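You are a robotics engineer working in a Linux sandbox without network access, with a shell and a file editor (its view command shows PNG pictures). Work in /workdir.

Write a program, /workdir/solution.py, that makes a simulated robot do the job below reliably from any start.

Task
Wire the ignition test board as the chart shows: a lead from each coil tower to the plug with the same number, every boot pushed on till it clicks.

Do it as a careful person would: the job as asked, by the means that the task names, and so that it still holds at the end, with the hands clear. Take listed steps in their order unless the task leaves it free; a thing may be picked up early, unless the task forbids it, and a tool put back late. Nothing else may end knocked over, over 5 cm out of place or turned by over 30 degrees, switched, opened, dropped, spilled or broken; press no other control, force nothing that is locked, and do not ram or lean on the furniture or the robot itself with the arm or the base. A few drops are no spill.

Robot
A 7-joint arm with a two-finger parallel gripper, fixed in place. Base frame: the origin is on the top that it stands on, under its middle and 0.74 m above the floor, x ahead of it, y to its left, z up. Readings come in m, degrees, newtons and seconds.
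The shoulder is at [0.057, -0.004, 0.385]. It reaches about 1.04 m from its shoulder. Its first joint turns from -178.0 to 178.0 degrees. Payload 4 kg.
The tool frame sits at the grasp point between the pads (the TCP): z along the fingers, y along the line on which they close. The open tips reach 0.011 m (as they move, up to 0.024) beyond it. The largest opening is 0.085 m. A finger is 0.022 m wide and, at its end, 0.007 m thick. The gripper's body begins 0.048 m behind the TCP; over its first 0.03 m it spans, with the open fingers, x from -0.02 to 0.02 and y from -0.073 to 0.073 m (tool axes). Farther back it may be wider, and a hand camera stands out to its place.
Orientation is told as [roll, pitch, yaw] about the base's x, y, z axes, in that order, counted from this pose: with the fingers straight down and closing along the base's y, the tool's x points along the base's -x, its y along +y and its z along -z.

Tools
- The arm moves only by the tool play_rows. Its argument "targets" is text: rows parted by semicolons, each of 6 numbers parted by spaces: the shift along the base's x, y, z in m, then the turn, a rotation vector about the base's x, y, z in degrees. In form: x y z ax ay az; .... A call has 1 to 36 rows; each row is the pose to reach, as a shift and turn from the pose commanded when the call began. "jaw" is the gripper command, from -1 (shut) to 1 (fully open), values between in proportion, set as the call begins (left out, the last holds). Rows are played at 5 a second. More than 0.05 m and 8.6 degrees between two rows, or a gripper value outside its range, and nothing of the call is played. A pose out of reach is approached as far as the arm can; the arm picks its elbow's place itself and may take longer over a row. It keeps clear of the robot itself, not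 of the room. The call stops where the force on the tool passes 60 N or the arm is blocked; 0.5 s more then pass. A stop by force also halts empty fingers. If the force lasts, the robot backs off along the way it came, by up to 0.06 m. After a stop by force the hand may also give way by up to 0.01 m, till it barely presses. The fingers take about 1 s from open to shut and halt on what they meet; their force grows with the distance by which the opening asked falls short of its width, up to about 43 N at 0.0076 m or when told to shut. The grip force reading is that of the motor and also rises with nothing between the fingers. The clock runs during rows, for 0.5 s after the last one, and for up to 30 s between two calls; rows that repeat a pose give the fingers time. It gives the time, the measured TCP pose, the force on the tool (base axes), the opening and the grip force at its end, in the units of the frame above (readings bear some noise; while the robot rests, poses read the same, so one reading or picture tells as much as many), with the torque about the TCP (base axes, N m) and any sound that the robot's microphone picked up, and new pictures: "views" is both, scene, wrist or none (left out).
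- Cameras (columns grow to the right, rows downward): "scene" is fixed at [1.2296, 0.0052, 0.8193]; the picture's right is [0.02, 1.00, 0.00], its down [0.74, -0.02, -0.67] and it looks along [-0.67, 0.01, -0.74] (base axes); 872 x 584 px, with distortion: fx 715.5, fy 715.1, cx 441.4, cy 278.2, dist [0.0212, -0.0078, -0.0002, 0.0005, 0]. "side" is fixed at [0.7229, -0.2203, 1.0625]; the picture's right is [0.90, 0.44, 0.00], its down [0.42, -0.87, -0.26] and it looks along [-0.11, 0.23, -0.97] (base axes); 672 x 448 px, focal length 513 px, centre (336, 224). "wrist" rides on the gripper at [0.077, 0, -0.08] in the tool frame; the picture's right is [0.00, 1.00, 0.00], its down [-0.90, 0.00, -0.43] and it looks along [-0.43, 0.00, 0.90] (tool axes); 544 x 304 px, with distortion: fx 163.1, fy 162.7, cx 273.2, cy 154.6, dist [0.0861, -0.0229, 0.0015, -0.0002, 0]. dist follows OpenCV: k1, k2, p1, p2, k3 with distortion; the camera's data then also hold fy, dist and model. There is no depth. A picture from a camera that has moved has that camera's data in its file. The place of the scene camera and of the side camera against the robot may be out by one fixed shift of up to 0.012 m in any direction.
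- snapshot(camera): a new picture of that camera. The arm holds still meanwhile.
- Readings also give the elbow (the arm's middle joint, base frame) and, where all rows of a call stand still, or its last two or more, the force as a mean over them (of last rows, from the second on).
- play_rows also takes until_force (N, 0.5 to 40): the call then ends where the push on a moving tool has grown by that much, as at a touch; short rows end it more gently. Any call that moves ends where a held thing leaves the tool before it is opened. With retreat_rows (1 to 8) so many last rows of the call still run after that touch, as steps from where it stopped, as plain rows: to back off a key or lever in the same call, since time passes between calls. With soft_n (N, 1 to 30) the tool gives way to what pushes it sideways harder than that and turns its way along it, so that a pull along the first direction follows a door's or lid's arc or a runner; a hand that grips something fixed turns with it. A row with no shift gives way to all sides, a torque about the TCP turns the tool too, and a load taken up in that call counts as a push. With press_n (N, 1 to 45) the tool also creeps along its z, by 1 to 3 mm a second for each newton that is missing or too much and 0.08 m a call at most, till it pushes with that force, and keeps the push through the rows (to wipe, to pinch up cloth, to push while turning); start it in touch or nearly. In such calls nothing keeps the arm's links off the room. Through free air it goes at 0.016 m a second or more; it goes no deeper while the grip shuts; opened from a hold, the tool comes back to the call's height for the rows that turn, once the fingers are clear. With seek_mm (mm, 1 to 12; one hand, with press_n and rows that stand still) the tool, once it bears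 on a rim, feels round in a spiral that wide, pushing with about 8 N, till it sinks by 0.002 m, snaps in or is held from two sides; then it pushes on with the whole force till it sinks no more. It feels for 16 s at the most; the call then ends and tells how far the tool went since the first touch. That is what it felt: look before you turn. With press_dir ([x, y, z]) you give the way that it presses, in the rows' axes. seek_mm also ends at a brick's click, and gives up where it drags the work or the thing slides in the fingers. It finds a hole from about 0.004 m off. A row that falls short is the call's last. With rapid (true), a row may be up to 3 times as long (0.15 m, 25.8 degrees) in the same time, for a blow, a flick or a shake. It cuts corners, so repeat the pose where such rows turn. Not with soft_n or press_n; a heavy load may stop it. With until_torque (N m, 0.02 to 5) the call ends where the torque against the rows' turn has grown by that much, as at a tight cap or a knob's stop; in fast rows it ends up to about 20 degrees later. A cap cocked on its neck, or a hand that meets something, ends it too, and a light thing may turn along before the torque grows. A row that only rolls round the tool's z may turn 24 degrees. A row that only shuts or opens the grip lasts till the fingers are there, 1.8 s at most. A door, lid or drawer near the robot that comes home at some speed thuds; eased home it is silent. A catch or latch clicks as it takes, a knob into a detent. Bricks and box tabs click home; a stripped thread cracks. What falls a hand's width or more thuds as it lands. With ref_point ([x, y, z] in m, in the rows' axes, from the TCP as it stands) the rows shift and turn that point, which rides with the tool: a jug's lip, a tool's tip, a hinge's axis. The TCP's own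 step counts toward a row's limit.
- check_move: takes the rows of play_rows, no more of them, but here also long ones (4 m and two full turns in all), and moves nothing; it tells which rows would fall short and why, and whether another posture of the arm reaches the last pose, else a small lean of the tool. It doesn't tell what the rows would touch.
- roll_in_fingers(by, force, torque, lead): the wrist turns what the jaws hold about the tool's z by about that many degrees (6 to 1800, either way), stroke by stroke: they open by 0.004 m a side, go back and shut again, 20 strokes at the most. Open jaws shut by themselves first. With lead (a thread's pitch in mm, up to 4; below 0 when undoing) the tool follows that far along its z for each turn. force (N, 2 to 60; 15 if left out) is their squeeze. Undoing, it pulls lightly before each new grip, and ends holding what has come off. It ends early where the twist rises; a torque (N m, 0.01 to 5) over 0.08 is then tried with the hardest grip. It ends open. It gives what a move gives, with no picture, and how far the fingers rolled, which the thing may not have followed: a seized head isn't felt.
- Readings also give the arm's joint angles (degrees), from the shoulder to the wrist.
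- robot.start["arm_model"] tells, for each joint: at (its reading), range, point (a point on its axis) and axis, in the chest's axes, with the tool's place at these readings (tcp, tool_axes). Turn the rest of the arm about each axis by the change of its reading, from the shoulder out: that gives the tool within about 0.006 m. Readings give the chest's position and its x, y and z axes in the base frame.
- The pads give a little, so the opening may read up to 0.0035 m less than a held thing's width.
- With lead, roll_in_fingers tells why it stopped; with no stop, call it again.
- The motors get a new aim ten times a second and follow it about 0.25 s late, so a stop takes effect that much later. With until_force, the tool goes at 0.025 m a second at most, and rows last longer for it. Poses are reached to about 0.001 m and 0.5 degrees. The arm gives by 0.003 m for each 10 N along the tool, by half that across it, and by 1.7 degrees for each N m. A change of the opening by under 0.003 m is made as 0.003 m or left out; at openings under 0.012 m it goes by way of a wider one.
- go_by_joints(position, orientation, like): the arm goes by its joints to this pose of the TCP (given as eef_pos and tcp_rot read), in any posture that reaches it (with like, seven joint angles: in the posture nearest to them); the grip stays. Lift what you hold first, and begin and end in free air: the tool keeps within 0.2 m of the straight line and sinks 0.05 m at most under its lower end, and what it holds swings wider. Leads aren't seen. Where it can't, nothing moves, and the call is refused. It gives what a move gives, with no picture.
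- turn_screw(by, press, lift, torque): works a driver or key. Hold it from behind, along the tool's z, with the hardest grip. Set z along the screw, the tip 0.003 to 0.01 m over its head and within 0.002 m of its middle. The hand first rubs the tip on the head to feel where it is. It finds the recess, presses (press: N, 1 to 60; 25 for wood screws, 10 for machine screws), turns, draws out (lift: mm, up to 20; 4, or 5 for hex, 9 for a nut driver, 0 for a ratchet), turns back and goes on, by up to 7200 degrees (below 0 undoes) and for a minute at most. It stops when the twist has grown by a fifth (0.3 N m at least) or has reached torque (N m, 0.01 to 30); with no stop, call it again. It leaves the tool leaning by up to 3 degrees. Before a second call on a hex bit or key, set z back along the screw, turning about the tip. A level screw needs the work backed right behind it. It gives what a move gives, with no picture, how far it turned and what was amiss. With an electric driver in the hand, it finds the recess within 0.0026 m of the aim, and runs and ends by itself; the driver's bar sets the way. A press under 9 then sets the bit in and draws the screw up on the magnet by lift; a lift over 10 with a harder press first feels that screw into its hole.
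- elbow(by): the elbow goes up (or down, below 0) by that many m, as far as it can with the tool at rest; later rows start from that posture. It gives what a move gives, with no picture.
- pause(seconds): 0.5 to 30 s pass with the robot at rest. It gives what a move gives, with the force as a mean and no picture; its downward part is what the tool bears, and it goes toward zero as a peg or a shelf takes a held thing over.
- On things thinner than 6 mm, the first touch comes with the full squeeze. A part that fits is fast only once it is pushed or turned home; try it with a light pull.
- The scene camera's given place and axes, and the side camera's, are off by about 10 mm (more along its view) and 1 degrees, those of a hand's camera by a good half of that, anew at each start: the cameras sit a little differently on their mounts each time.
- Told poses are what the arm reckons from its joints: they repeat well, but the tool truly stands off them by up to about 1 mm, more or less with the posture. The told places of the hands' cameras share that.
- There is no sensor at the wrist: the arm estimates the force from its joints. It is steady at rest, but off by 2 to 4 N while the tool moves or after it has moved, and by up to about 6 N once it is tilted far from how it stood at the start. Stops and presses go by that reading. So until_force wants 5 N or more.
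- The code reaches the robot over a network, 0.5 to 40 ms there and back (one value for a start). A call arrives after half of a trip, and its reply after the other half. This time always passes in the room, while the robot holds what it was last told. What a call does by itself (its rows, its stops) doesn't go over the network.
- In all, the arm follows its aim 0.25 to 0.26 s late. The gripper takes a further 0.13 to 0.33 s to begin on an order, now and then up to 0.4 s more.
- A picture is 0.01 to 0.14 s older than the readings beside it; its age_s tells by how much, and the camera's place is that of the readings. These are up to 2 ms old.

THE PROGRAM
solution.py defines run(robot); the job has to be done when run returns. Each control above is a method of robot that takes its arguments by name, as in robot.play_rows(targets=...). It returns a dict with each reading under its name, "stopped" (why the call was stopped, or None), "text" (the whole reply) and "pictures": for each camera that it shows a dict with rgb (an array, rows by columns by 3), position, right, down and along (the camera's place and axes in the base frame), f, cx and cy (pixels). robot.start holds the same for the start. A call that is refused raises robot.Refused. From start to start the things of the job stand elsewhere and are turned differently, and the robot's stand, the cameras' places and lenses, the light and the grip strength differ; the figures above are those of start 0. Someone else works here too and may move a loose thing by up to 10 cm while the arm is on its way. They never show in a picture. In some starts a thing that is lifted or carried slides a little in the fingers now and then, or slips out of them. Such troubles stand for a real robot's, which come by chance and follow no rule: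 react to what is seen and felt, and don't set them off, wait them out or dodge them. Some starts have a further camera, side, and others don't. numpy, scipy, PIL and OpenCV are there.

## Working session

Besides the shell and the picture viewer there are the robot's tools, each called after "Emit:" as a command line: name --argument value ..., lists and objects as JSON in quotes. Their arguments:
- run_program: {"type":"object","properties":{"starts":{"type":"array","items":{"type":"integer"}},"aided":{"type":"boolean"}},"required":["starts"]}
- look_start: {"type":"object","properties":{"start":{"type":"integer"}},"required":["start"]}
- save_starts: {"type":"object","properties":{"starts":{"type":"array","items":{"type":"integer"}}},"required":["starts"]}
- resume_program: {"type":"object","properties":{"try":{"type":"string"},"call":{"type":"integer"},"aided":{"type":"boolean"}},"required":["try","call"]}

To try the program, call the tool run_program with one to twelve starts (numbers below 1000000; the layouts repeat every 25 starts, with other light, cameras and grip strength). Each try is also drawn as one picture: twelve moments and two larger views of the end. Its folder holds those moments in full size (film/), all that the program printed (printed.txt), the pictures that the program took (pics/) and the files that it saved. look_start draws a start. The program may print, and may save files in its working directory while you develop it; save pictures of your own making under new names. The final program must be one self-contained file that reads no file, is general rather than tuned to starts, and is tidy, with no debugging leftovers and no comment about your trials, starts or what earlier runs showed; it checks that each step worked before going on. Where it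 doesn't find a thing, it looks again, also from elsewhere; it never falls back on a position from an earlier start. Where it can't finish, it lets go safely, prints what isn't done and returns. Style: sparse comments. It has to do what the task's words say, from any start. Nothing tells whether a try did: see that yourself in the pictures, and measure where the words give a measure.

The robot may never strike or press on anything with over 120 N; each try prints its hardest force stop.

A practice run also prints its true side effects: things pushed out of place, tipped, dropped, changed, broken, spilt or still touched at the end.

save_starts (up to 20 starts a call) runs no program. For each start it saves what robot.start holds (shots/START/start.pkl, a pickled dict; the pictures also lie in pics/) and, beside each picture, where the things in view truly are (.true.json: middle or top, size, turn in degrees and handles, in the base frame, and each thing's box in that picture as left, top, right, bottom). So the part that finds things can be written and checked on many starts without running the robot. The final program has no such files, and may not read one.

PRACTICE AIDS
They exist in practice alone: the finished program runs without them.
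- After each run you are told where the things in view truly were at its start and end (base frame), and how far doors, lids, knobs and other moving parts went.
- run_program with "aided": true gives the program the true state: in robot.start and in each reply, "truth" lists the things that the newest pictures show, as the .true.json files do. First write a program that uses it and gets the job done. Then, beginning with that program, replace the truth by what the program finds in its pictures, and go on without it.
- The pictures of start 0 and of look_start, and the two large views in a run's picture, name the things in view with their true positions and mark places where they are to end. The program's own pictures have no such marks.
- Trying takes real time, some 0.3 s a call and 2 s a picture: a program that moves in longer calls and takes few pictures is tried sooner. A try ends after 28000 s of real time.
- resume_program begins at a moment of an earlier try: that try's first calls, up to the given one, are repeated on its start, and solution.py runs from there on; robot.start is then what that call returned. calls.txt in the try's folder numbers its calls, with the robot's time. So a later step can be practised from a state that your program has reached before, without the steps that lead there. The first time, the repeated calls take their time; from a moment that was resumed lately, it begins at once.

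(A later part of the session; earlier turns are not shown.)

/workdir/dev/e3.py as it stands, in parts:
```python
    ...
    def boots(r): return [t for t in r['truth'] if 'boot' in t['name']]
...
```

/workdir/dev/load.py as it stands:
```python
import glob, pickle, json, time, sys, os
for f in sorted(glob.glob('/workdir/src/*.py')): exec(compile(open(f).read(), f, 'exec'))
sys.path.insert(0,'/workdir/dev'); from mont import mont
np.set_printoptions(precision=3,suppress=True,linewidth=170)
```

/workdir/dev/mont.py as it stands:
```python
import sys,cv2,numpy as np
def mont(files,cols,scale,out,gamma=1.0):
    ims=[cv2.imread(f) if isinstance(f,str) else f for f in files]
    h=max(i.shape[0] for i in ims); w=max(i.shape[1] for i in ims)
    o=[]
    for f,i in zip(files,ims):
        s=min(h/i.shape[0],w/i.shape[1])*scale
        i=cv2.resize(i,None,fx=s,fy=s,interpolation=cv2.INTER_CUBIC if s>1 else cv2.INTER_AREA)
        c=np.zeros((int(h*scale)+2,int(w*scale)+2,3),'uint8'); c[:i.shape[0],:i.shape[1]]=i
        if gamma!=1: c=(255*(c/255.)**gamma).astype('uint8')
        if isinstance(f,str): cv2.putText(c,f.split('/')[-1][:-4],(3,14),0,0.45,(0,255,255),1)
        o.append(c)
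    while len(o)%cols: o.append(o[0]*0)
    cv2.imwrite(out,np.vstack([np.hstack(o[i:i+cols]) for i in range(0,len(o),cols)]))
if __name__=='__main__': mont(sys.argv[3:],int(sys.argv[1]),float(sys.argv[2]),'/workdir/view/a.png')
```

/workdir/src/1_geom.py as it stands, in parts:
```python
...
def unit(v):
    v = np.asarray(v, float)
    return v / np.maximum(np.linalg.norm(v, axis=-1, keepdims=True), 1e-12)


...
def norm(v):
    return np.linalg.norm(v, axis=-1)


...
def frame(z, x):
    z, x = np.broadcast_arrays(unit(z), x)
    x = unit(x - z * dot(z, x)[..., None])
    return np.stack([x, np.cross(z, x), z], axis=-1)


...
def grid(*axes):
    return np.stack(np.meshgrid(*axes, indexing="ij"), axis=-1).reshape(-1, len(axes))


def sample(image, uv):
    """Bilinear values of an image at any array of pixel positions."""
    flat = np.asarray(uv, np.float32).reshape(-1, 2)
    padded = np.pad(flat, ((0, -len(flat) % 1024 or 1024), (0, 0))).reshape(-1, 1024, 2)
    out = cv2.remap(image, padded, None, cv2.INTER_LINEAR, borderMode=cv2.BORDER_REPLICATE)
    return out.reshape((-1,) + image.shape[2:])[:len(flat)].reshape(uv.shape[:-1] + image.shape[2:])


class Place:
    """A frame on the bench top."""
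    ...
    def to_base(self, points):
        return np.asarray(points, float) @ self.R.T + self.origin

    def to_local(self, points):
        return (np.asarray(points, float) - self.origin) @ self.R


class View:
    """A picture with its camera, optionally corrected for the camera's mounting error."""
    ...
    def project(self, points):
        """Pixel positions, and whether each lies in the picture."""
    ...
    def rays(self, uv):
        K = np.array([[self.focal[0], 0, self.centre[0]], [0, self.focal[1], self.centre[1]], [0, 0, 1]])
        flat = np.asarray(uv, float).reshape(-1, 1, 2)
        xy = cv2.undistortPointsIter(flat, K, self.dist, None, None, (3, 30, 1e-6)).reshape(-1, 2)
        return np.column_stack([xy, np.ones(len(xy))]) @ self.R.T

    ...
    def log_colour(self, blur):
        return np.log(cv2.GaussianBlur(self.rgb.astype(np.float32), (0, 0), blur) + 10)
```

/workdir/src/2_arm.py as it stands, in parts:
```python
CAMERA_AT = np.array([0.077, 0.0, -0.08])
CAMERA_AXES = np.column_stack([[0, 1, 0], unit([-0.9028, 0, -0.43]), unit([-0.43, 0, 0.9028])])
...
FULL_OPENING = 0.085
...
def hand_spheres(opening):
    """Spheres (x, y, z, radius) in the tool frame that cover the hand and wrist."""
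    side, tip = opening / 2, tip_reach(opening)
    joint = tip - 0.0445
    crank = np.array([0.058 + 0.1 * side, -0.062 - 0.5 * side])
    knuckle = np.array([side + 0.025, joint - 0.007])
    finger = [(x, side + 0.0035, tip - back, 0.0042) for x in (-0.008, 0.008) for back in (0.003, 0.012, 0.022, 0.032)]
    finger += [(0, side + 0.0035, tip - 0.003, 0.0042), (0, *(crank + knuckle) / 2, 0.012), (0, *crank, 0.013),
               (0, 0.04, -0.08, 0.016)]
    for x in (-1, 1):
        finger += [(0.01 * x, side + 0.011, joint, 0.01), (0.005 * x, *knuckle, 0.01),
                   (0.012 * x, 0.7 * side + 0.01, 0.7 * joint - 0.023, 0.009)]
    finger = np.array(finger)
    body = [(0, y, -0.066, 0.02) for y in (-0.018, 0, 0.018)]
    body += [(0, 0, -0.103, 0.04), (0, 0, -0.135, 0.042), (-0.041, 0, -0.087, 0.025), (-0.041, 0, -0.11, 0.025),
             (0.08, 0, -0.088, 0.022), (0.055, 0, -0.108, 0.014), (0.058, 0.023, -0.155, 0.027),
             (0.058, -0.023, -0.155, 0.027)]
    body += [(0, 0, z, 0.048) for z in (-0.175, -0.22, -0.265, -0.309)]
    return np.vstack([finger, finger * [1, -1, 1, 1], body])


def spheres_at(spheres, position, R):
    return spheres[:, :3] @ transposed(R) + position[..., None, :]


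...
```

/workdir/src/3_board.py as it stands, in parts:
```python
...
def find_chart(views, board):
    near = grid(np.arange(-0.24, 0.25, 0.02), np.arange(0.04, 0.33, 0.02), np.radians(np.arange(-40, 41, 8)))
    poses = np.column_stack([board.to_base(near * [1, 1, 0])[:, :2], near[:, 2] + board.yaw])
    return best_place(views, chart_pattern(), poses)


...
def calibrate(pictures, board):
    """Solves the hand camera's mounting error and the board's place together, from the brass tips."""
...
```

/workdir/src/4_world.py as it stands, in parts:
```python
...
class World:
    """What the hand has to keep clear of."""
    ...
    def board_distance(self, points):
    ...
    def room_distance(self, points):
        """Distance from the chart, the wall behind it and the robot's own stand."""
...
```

View /workdir/view/a.png

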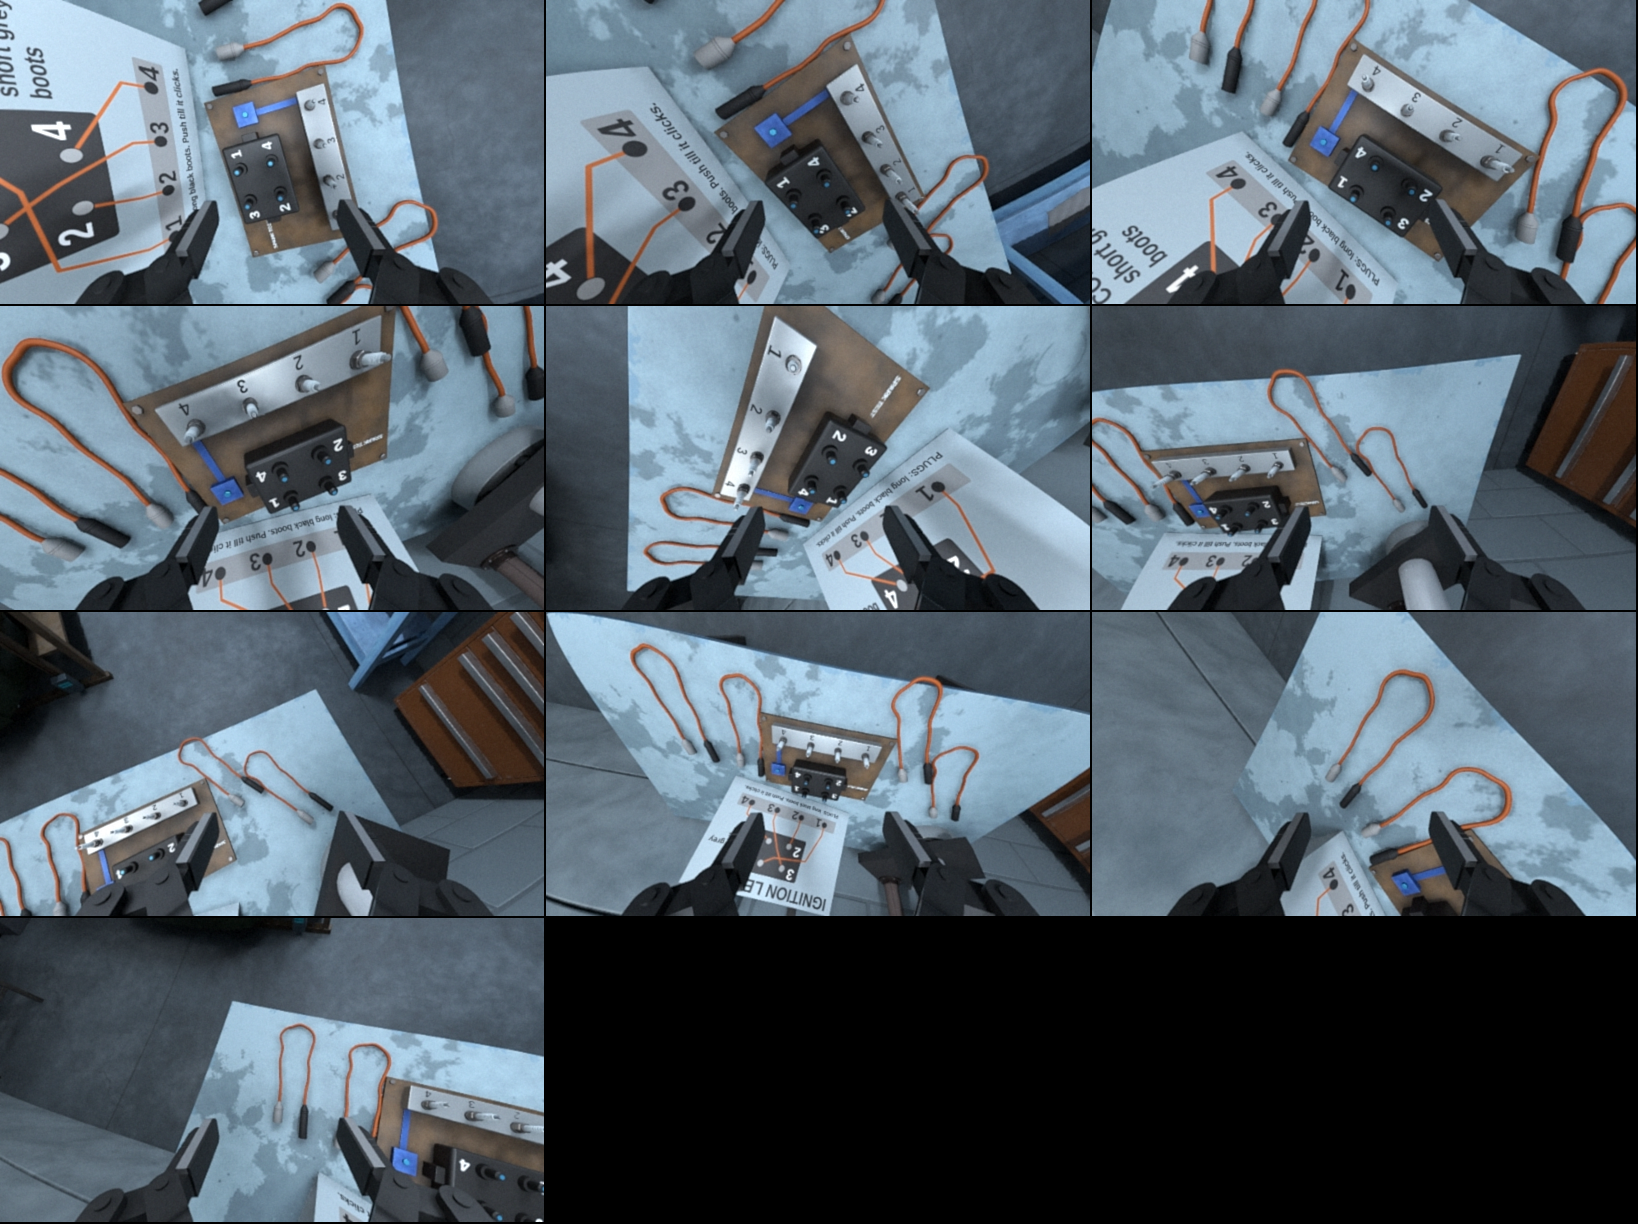

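```bash
cd /workdir && sed -i 's/if isinstance(f,str) else f for f in files\]/if isinstance(f,str) else np.ascontiguousarray(f[...,::-1]) for f in files]/' dev/mont.py && cat > /tmp/v.py <<'EOF'
exec(open('dev/load.py').read())
ims=[pickle.load(open(f'shots/{s}/start.pkl','rb'))['pictures']['scene']['rgb'] for s in range(20)]
mont(ims,4,0.52,'view/a.png')
EOF
python3 /tmp/v.py
```

```text
(no output)
```

View /workdir/view/a.png

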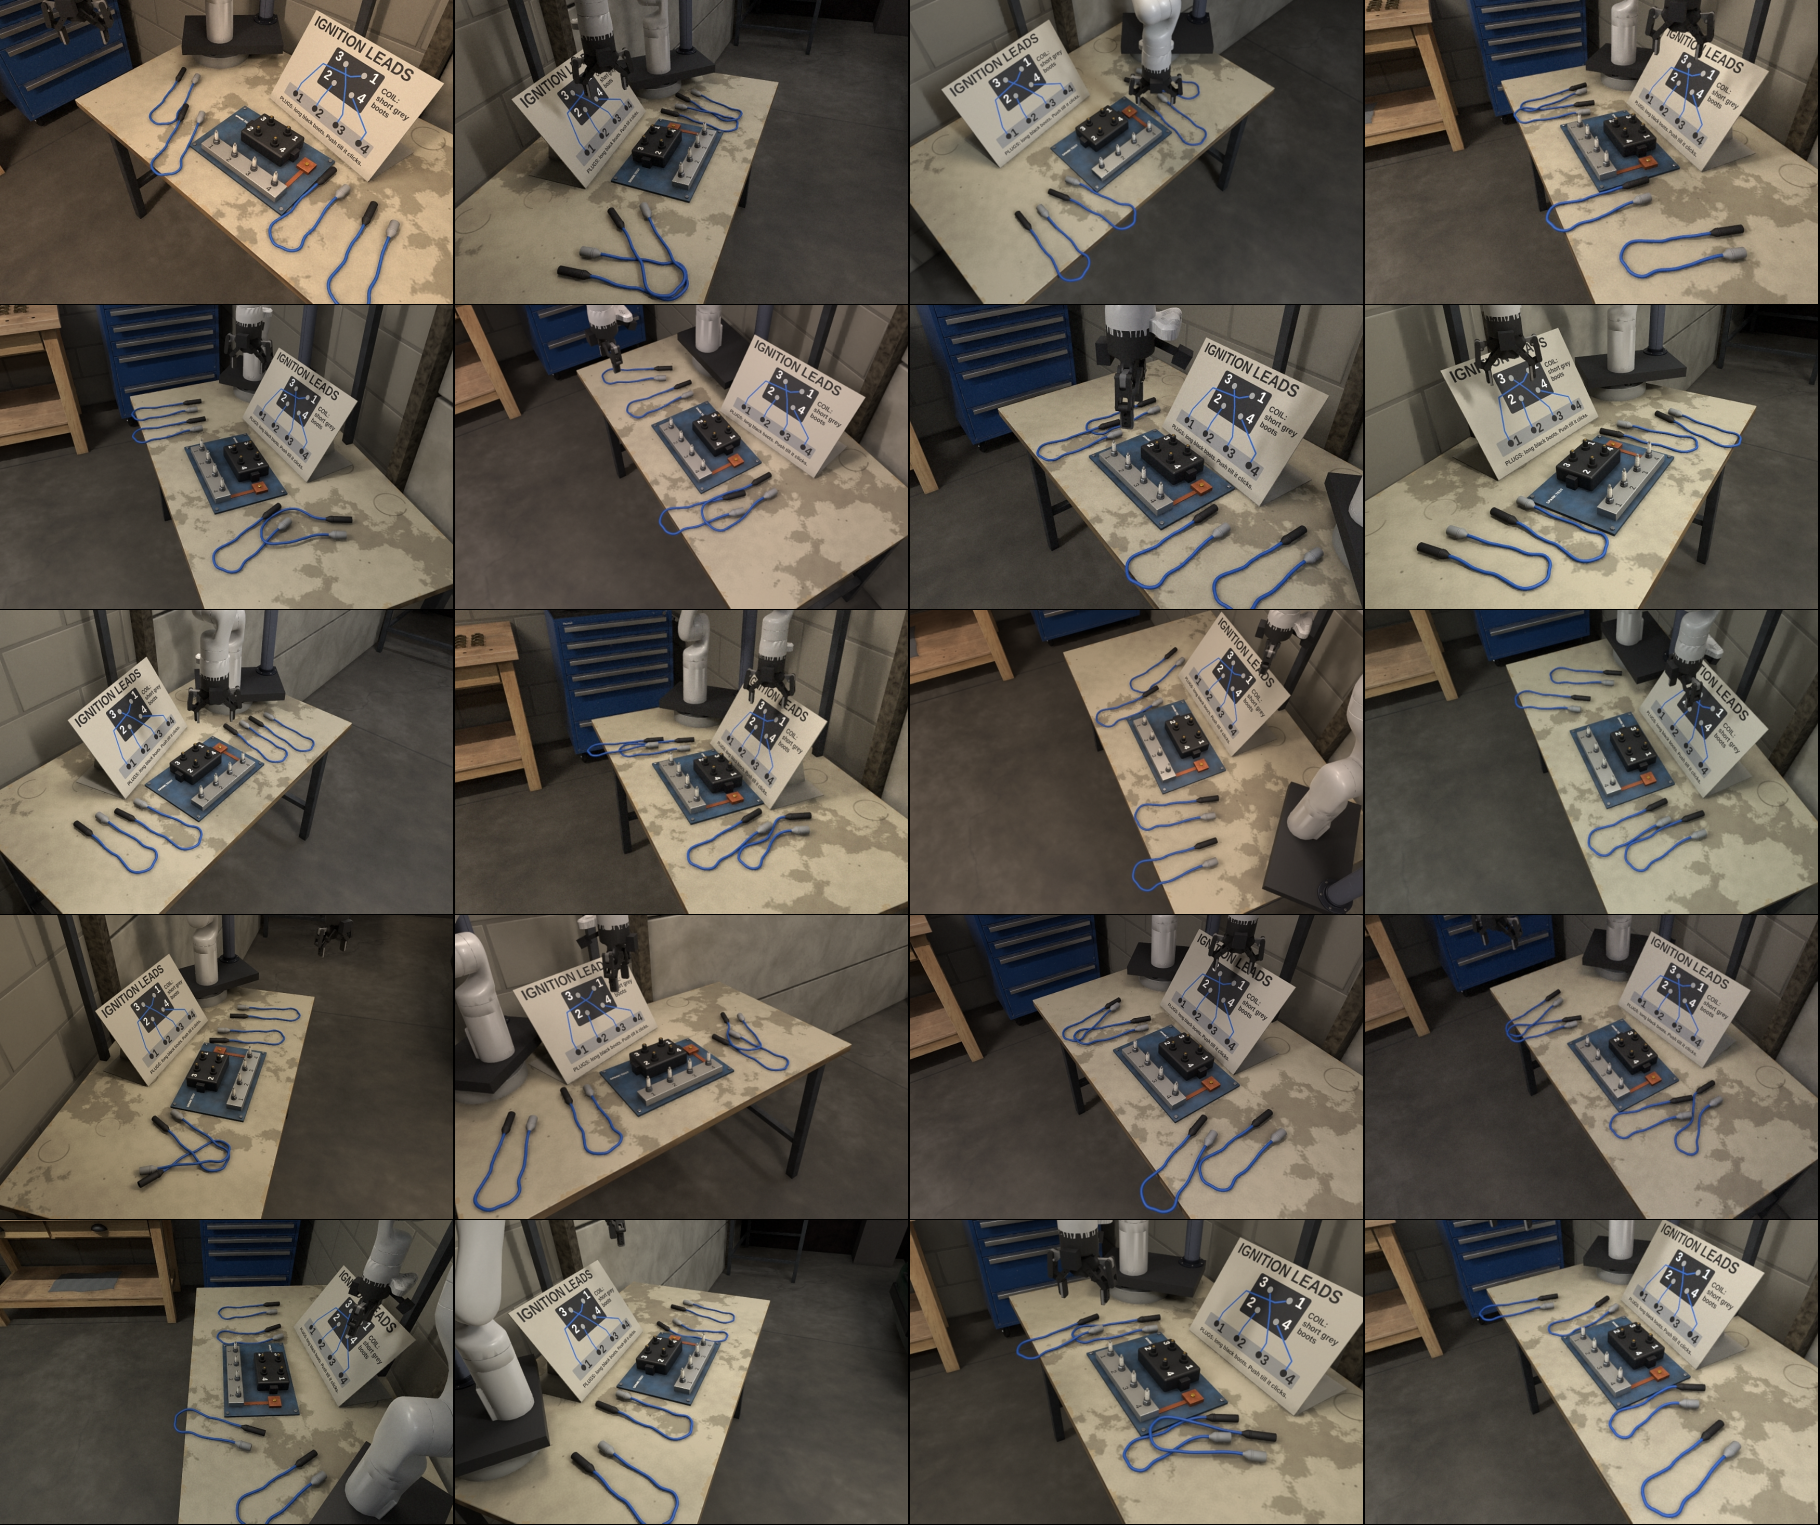

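```bash
cd /workdir && cat > dev/data6.py <<'EOF'
exec(open('/workdir/dev/load.py').read())
def load6(s):
    L=pickle.load(open(f'/workdir/runs/006_start{s}/log.pkl','rb'))
    f=f'/workdir/dev/cal6_{s}.pkl'
    if not os.path.exists(f):
        e,b=calibrate([p for p in L['P'] if p],Place(*L['rough'])); pickle.dump((e,b.pose),open(f,'wb'))
    e,b=pickle.load(open(f,'rb'))
    truth=json.load(open(glob.glob(f'/workdir/shots/{s}/pics/*scene.true.json')[0]))['things']
    return [View(p,e) for p in L['P'] if p],[View(p,e) for p in L['S'] if p],Place(*b),truth,L
EOF
cat > /tmp/v.py <<'EOF'
exec(open('dev/data6.py').read())
ims=[]
for s in (0,1,5,12):
    P,S,b,t,L=load6(s)
    for v in (S[-1],):
        r,g,bl=cv2.split(v.log_colour(0.7))
        x=bl-0.5*(r+g)
        x-=np.median(x[g>np.percentile(g,70)])
        ims+= [v.rgb, np.repeat(np.clip(x*200+40,0,255).astype('uint8')[...,None],3,2)]
        y=bl-g; y-=np.median(y[g>np.percentile(g,70)])
        ims+= [np.repeat(np.clip(y*300+40,0,255).astype('uint8')[...,None],3,2)]
mont(ims,3,1.1,'view/a.png')
EOF
python3 /tmp/v.py
```

```text
(no output)
```

View /workdir/view/a.png

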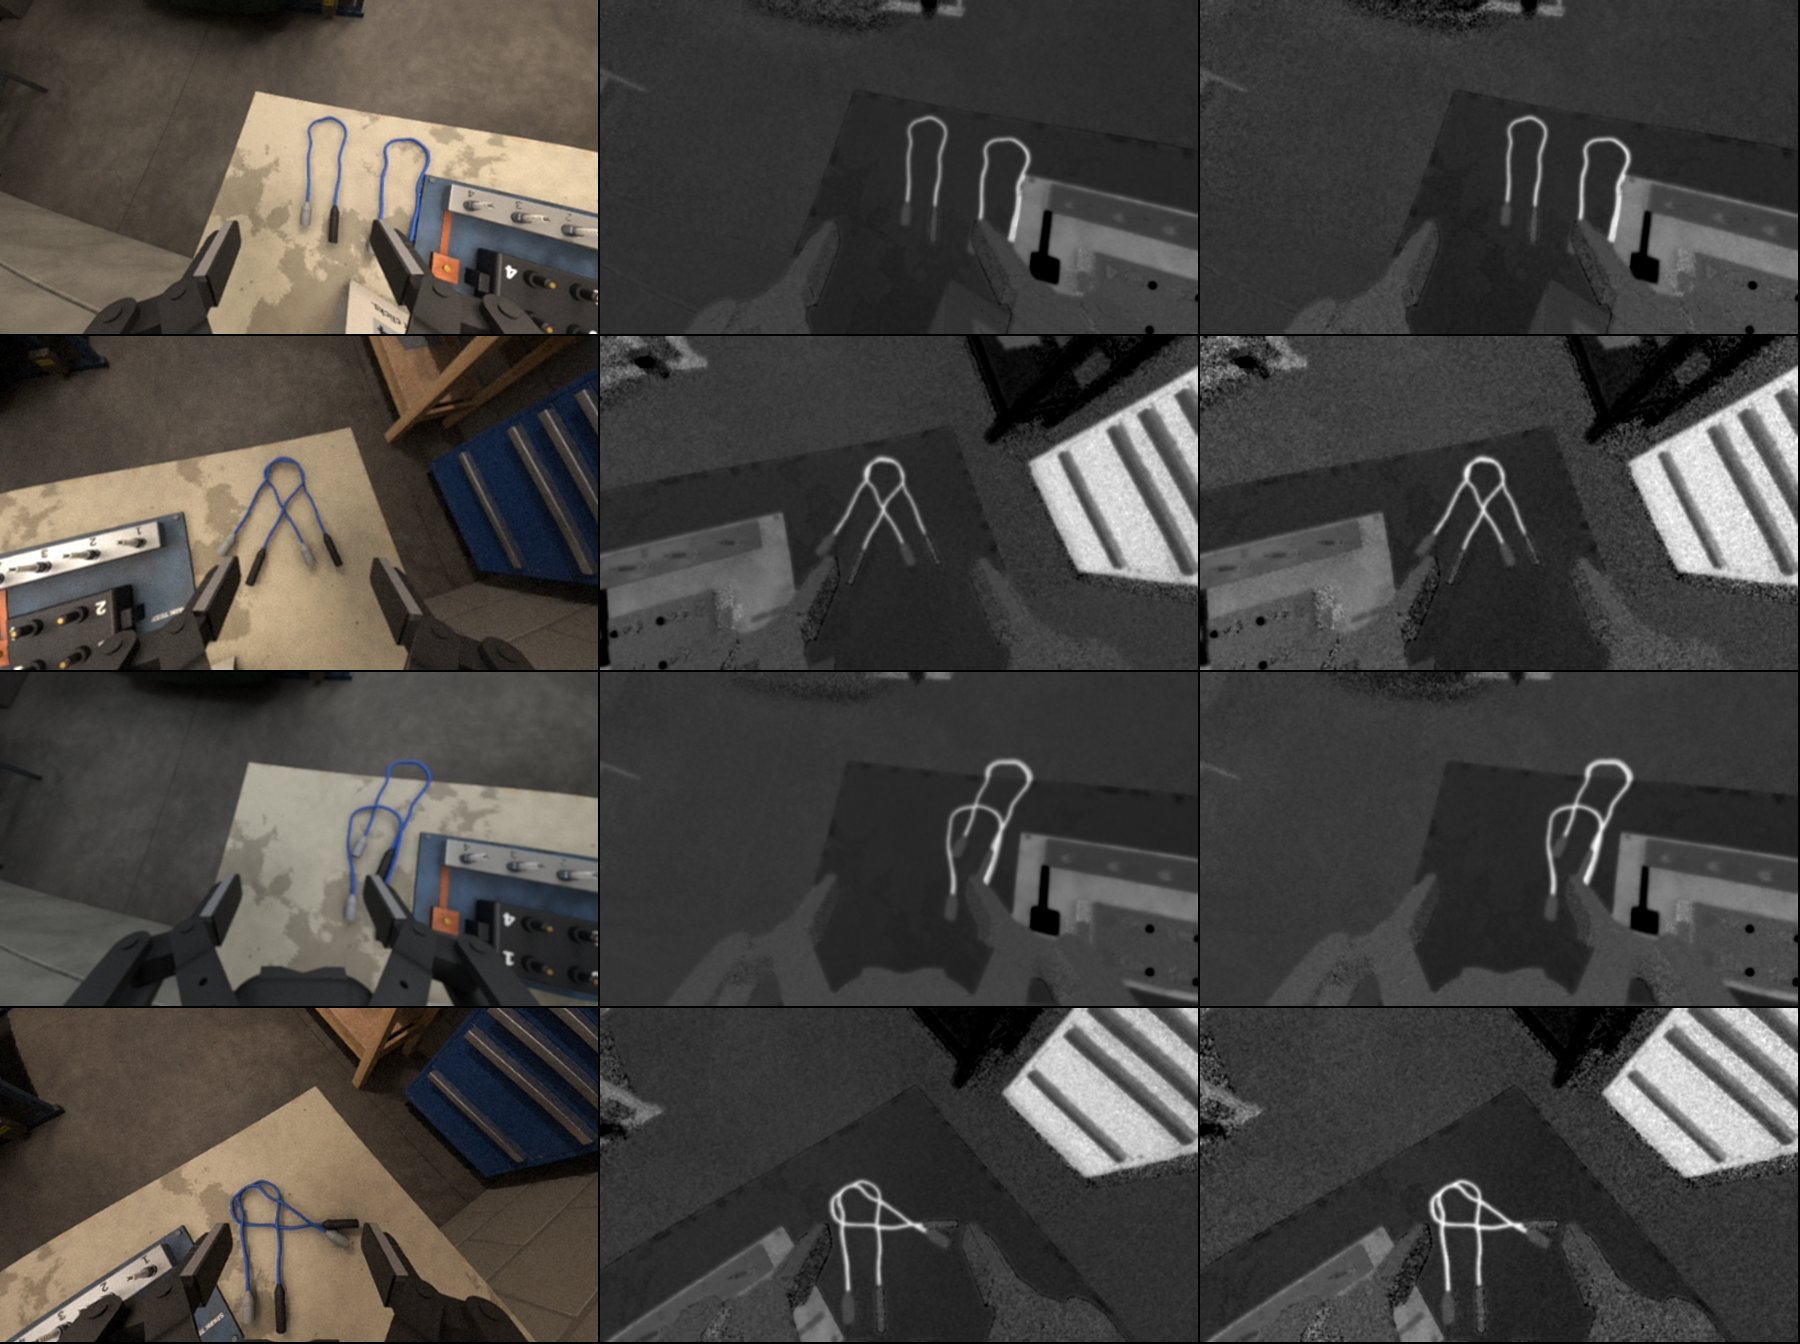

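```bash
cd /workdir && cat > /tmp/v.py <<'EOF'
exec(open('dev/data6.py').read())
ims=[]
for s in (0,1,5,12):
    P,S,b,t,L=load6(s)
    print('start',s, [(x['name'][:5],x['centre'],x.get('yaw'),x.get('tilt')) for x in t if 'boot' in x['name']][:0])
    for v in P+S:
        lc=v.log_colour(0.7)
        def med(pts):
            uv,seen=v.project(pts); 
            return np.median(sample(lc,uv[seen]),0) if seen.sum()>0 else np.full(3,np.nan)
        g=grid(np.arange(-.45,.45,.01),np.arange(-.19,.07,.01),[0]); g=g[np.abs(g[:,0])>.18]
        tab=med(b.to_base(g))
        pl=med(b.to_base(grid(np.arange(-.16,.1,.01),[-.09,-.08,-.07],[.007])))
        out=[]
        for kind in ('long','short'):
            c=np.array([x['centre'] for x in t if x['name'].startswith(kind)])
            out.append(med(c)-tab)
        f=lambda c:np.array([c[1],c[2]-c[1],c[1]-c[0]]).round(2)
        print(f(tab),'plate',f(pl-tab),'black',f(out[0]),'grey',f(out[1]))
    v=S[-1]; im=v.rgb.copy()
    R=frame(v.picture['along'],np.array(v.picture['right']))@CAMERA_AXES.T; p=v.picture['position']-R@CAMERA_AT
    sp=hand_spheres(0.085); c=spheres_at(sp,p,R); uv,seen=v.project(c)
    for u,k,r,cc in zip(uv,seen,sp[:,3],c):
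        d=(cc-v.position)@v.R[:,2]
        if d>0.02: cv2.circle(im,tuple(u.astype(int)),int(r*v.focal[0]/d),(0,255,0),1)
    ims.append(im)
mont(ims,2,1.4,'view/a.png',0.7)
EOF
python3 /tmp/v.py
```

```text
start 0 []
[ 5.13 -0.16 -0.11] plate [-0.74  0.24  0.2 ] black [-1.05  0.09  0.04] grey [-0.08  0.11  0.05]
[ 4.87 -0.15 -0.11] plate [-0.71  0.24  0.21] black [-0.99  0.05  0.03] grey [-0.19  0.06  0.05]
[ 5.07 -0.13 -0.1 ] plate [-0.77  0.21  0.18] black [-0.98  0.07  0.03] grey [-0.05  0.07  0.05]
[ 5.03 -0.15 -0.1 ] plate [-0.69  0.21  0.19] black [-1.22  0.09  0.02] grey [-0.16  0.09  0.04]
[ 5.02 -0.14 -0.09] plate [-0.48  0.22  0.14] black [-1.02  0.08  0.01] grey [-0.05  0.08  0.02]
[ 5.12 -0.14 -0.1 ] plate [-0.55  0.22  0.19] black [-1.21  0.09  0.02] grey [-0.09  0.08  0.04]
[ 5.26 -0.15 -0.1 ] plate [-0.58  0.2   0.15] black [-1.04  0.08  0.02] grey [-0.18  0.09  0.05]
[ 5.23 -0.16 -0.1 ] plate [-0.52  0.26  0.22] black [-1.17  0.1   0.01] grey [-0.06  0.1   0.04]
[ 5.15 -0.13 -0.1 ] plate [-1.19  0.14  0.04] black [-1.14  0.09  0.02] grey [-0.04  0.08  0.05]
[ 5.21 -0.13 -0.09] plate [-0.72  0.25  0.22] black [-0.55  0.07  0.02] grey [-0.76  0.04  0.02]
start 1 []
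[ 4.95 -0.16 -0.12] plate [-0.45  0.17  0.15] black [-1.27  0.01  0.03] grey [-0.12  0.06  0.04]
[ 4.84 -0.1  -0.1 ] plate [-0.4   0.14  0.16] black [-0.97 -0.02 -0.  ] grey [0.01 0.02 0.02]
[ 4.94 -0.16 -0.12] plate [-0.51  0.15  0.15] black [-1.08  0.07  0.03] grey [-0.06  0.08  0.06]
[ 4.94 -0.16 -0.13] plate [-0.71  0.21  0.2 ] black [-1.11  0.1   0.02] grey [-0.01  0.07  0.06]
[ 4.65 -0.14 -0.1 ] plate [-0.43  0.19  0.18] black [-0.82  0.09  0.  ] grey [0.07 0.04 0.02]
[ 4.94 -0.15 -0.11] plate [-0.59  0.19  0.19] black [-1.09  0.09 -0.01] grey [-0.04  0.09  0.04]
[ 5.   -0.09 -0.1 ] plate [-0.49  0.15  0.2 ] black [-1.03  0.04  0.02] grey [-0.15  0.04  0.05]
[ 5.04 -0.16 -0.12] plate [-0.43  0.22  0.19] black [-1.01  0.04  0.02] grey [-0.01  0.09  0.05]
[ 5.05 -0.18 -0.12] plate [-0.55  0.21  0.11] black [-1.09  0.06  0.04] grey [-0.01  0.1   0.05]
[ 5.02 -0.19 -0.11] plate [-0.39  0.22  0.14] black [-1.11  0.1   0.02] grey [-0.08  0.11  0.04]
start 5 []
[ 4.73 -0.05 -0.02] plate [-0.51  0.21  0.16] black [-0.75  0.08  0.02] grey [0.19 0.08 0.03]
[ 4.06 -0.01  0.05] plate [0.08 0.2  0.13] black [ 0.03  0.04 -0.05] grey [-0.12  0.01 -0.04]
[ 4.93 -0.06 -0.04] plate [-0.72  0.23  0.17] black [-1.06  0.08  0.04] grey [-0.03  0.1   0.06]
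[ 4.78 -0.05 -0.03] plate [-0.66  0.22  0.16] black [-1.12  0.07  0.03] grey [-0.03  0.08  0.04]
[4.62 0.   0.04] plate [-0.22  0.13  0.07] black [-0.87 -0.01 -0.05] grey [-0.59 -0.03 -0.05]
[ 4.93 -0.06 -0.02] plate [-0.51  0.22  0.18] black [-1.1   0.07  0.03] grey [-0.07  0.08  0.05]
[ 4.96 -0.06 -0.03] plate [-0.62  0.13  0.11] black [-1.19  0.17  0.  ] grey [-0.19  0.08  0.04]
[ 5.   -0.07 -0.03] plate [-0.47  0.26  0.19] black [-1.12  0.07  0.02] grey [-0.03  0.1   0.04]
[ 4.95 -0.06 -0.03] plate [-0.72  0.22  0.19] black [-1.11  0.09  0.03] grey [-0.03  0.1   0.05]
[ 5.   -0.05 -0.02] plate [-0.81  0.24  0.21] black [-1.15  0.05  0.03] grey [-0.03  0.08  0.04]
start 12 []
[ 4.86 -0.16 -0.14] plate [-0.48  0.17  0.14] black [-1.01  0.1   0.02] grey [0.01 0.07 0.06]
[ 4.67 -0.15 -0.13] plate [-0.43  0.2   0.16] black [-0.92  0.1   0.  ] grey [-0.02  0.08  0.04]
[ 4.86 -0.16 -0.13] plate [-0.48  0.19  0.19] black [-1.    0.07  0.05] grey [-0.08  0.08  0.05]
[ 4.84 -0.15 -0.14] plate [-0.52  0.21  0.18] black [-1.12  0.08  0.01] grey [-0.06  0.07  0.05]
[ 4.4   0.01 -0.09] plate [-0.21  0.05  0.15] black [-0.57 -0.11 -0.01] grey [ 0.36 -0.09  0.01]
[ 4.93 -0.14 -0.13] plate [-0.6   0.19  0.21] black [-1.02  0.06  0.01] grey [-0.09  0.07  0.03]
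[ 4.91 -0.14 -0.13] plate [-0.66  0.22  0.2 ] black [-1.04  0.08  0.02] grey [-0.05  0.07  0.04]
[ 4.97 -0.16 -0.14] plate [-0.51  0.26  0.22] black [-1.12  0.05  0.01] grey [-0.06  0.09  0.05]
[ 4.91 -0.18 -0.14] plate [-0.94  0.09  0.03] black [-1.15  0.11  0.03] grey [-0.18  0.11  0.06]
```

View /workdir/view/a.png

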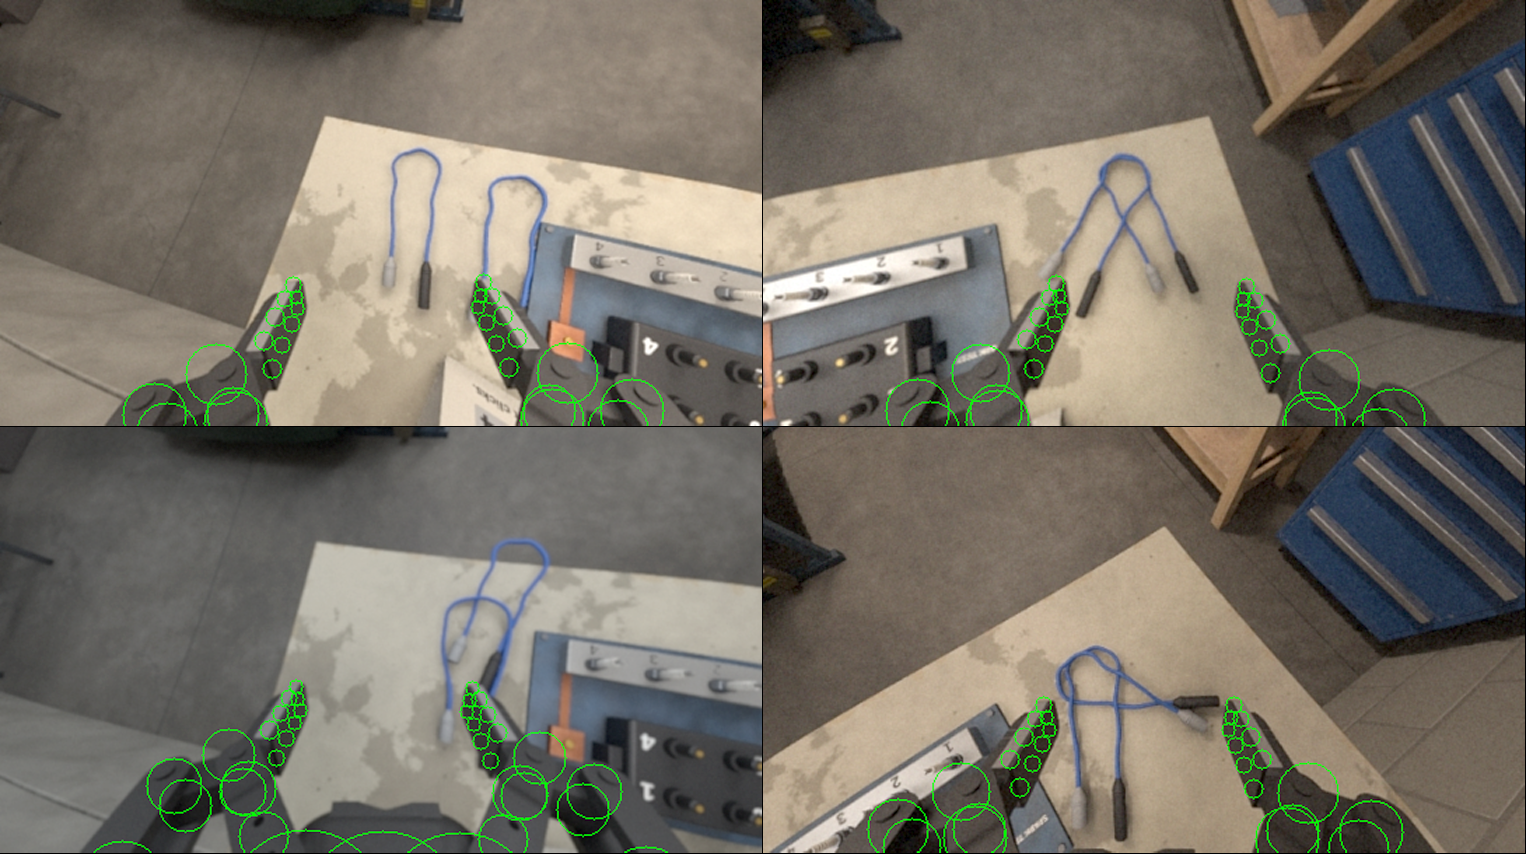

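```bash
cd /workdir && python3 - <<'EOF'
import re
s=open('src/2_arm.py').read()
s=s.replace("""    finger += [(0, side + 0.0035, tip - 0.003, 0.0042), (0, *(crank + knuckle) / 2, 0.012), (0, *crank, 0.013),
               (0, 0.04, -0.08, 0.016)]""","""    finger += [(0, side + 0.0035, tip - 0.003, 0.0042), (0, side + 0.009, tip - 0.027, 0.008),
               (0, *(crank + knuckle) / 2, 0.012), (0, *crank, 0.013), (0, 0.04, -0.08, 0.016)]""")
open('src/2_arm.py','w').write(s)
EOF
cat > src/5_leads.py <<'EOF'
BOOT_RADIUS = {"grey": 0.0105, "black": 0.009}
BOOT_BARREL = {"grey": 0.032, "black": 0.055}
BOOT_LENGTH = {"grey": 0.048, "black": 0.075}
CABLE_LENGTH = 0.48


def ramp(value, low, high):
    return np.clip((value - low) / (high - low), 0, 1)


def widest(image, size):
    return cv2.dilate(image, cv2.getStructuringElement(cv2.MORPH_ELLIPSE, (size, size)))


class Sight(View):
    """A hand camera picture with maps of what looks like cable and like boots."""

    def __init__(self, picture, error, board, opening=FULL_OPENING):
        super().__init__(picture, error)
        self.free = self.free_of_hand(opening)
        bench = grid(np.arange(-0.5, 0.5, 0.01), np.arange(-0.19, 0.08, 0.01), [0])
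        uv, seen = self.sees(board.to_base(bench[np.abs(bench[:, 0]) > 0.18]))
        colour = self.log_colour(0.6)
        values = sample(colour, uv[seen]) if seen.sum() > 30 else colour[::8, ::8].reshape(-1, 3)
        colour -= np.median(values[values[:, 1] >= np.median(values[:, 1])], axis=0)
        light = colour.mean(2)
        blue = colour[..., 2] - colour[..., :2].mean(2)
        smooth = cv2.GaussianBlur(blue, (0, 0), 0.7)
        peak = widest(smooth, 7)
        thin = ramp(smooth - cv2.morphologyEx(smooth, cv2.MORPH_OPEN, np.ones((25, 25))), 0.1, 0.25)
        cable = ramp(smooth, 0.33, np.maximum(peak, 0.55)) * thin * ramp(light, -1.9, -1.6)
        middle = cv2.GaussianBlur(cable, (0, 0), 1.0) + cv2.GaussianBlur(cable, (0, 0), 2.5)
        self.ridge = (middle / np.maximum(widest(middle, 5), 0.5)) ** 3 * ramp(widest(cable, 5), 0.2, 0.7) * self.free
        black = ramp(light, -0.5, -0.95) * ramp(smooth, 0.5, 0.3)
        grey = ramp(light, -1.0, -0.6) * ramp(smooth, 0.02, 0.08) * ramp(smooth, 0.34, 0.22) * ramp(light, 0.45, 0.25)
        self.maps = np.dstack([light, blue, black, grey]).astype(np.float32)

    def free_of_hand(self, opening):
        R = frame(self.picture["along"], np.asarray(self.picture["right"], float)) @ CAMERA_AXES.T
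        spheres = hand_spheres(opening)
        spheres = spheres[spheres[:, 2] > -0.075]
        around = unit(grid(*[(-1, 0, 1)] * 3))
        skin = spheres[:, None, :3] + around * (spheres[:, None, 3:] + 0.0015) - CAMERA_AT
        uv = self.project(skin @ R.T + self.picture["position"])[0]
        free = np.ones(self.rgb.shape[:2], np.uint8)
        for i, j in zip(*np.nonzero(norm(spheres[:, None, :3] - spheres[:, :3]) < 0.028)):
            if i <= j and spheres[i, 1] * spheres[j, 1] >= 0:
                cv2.fillConvexPoly(free, cv2.convexHull(np.int32(np.vstack([uv[i], uv[j]]))), 0)
        return free.astype(np.float32)

    def sees(self, points):
        uv, seen = self.project(points)
        return uv, seen & (sample(self.free, uv) > 0.9)


def cable_evidence(sights, points):
    """How well each point lies on a cable's middle line in the pictures that show it, and in how many."""
    values, shown = [], []
    for sight in sights:
        uv, seen = sight.sees(points)
        values.append(sample(sight.ridge, uv) * seen)
        shown.append(seen)
    count = np.sum(shown, axis=0)
    return np.sum(values, axis=0) / (count + 0.6), count


def cable_cloud(sights, world):
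    """Points on the cables, found along the rays through each picture's cable pixels."""
    found = []
    depths = 0.07 * 1.012 ** np.arange(190)
    for sight in sights:
        rows, columns = np.nonzero(sight.ridge > 0.8)
        if len(rows) == 0:
            continue
        points = sight.position + sight.rays(np.column_stack([columns, rows]))[:, None] * depths[:, None]
        local = world.board.to_local(points)
        possible = (local[..., 2] > np.where(local[..., 1] < -0.2, -0.12, -0.002)) & (local[..., 2] < 0.33)
        score = np.zeros(possible.shape)
        evidence, count = cable_evidence(sights, points[possible])
        score[possible] = evidence * (count >= 3)
        best = score.argmax(1)
        points = points[np.arange(len(best)), best][score.max(1) > 0.5]
        if len(points):
            ray = unit(points - sight.position)
            near = points[:, None] + ray[:, None] * np.linspace(-0.003, 0.003, 7)[:, None]
            evidence = cable_evidence(sights, near)[0]
            found.append(near[np.arange(len(near)), evidence.argmax(1)][evidence.max(1) > 0.6])
    points = np.vstack(found + [np.zeros((0, 3))])
    points = points[(world.board_distance(points) > 0) & (world.room_distance(points) > 0.002)]
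    return points
EOF
cat > /tmp/v.py <<'EOF'
exec(open('dev/data6.py').read())
ims=[]
def top(pts,b,truth=None):
    im=np.full((420,1300,3),255,'uint8')
    l=b.to_local(pts)
    f=lambda p:(int(650+p[0]*1000),int(100-p[1]*1000))
    cv2.rectangle(im,f((-.17,-.167)),f((.17,.073)),(200,200,200))
    for p in l[np.argsort(l[:,2])]:
        c=cv2.applyColorMap(np.uint8([[np.clip((p[2]+.004)/.024,0,1)*255]]),cv2.COLORMAP_JET)[0,0][::-1]
        cv2.circle(im,f(p),1,tuple(int(x) for x in c),-1)
    return im
for s in (0,1,5,12):
    P,S,b,t,L=load6(s)
    t0=time.time()
    V=[Sight(v.picture,pickle.load(open(f'dev/cal6_{s}.pkl','rb'))[0],b) for v in P+S]
    t1=time.time()
    w=World(b); w.chart,qual=find_chart(V,b)
    ch=[x for x in t if 'chart' in x['name']]
    t2=time.time()
    pts=cable_cloud(V,w); print(s,len(pts),t1-t0,t2-t1,time.time()-t2,w.chart.pose,b.to_local(w.chart.origin),np.degrees(w.chart.yaw-b.yaw),qual,ch)
    ims.append(top(pts,b))
    if s==5: mont([np.repeat((x*255).astype('uint8')[...,None],3,2) for v in (V[2],V[-1],V[-3]) for x in (v.ridge+0.2*(1-v.free),v.maps[...,2],v.maps[...,3])],3,1.1,'view/b.png')
mont(ims,1,1,'view/a.png')
EOF
python3 /tmp/v.py
```

```text
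0 6603 0.1490006446838379 3.3709805011749268 1.321857213973999 [0.444 0.279 0.548] [0.063 0.127 0.   ] -13.856327185371482 0.22100784622266492 []
1 3739 0.1374056339263916 3.2292723655700684 1.3340699672698975 [ 0.331 -0.253  2.375] [-0.012  0.138  0.   ] 0.9189519113423663 0.2831693339280005 [{'name': 'wiring chart', 'centre': [0.268, -0.316, 0.133], 'size': [0.42, 0.193, 0.265], 'yaw': 137.0, 'tilt': 0, 'foot_top_z': [0.0, 0.265], 'box': [107, 94, 367, 365]}]
5 5198 0.12181496620178223 2.8071963787078857 1.1531078815460205 [0.107 0.448 1.811] [0.099 0.137 0.   ] 13.697965952729144 0.20093087582651795 []
12 5785 0.11694788932800293 2.7916524410247803 1.3326032161712646 [ 0.279 -0.254  2.784] [0.124 0.176 0.   ] 24.483783301958148 0.12087657169285689 []
```

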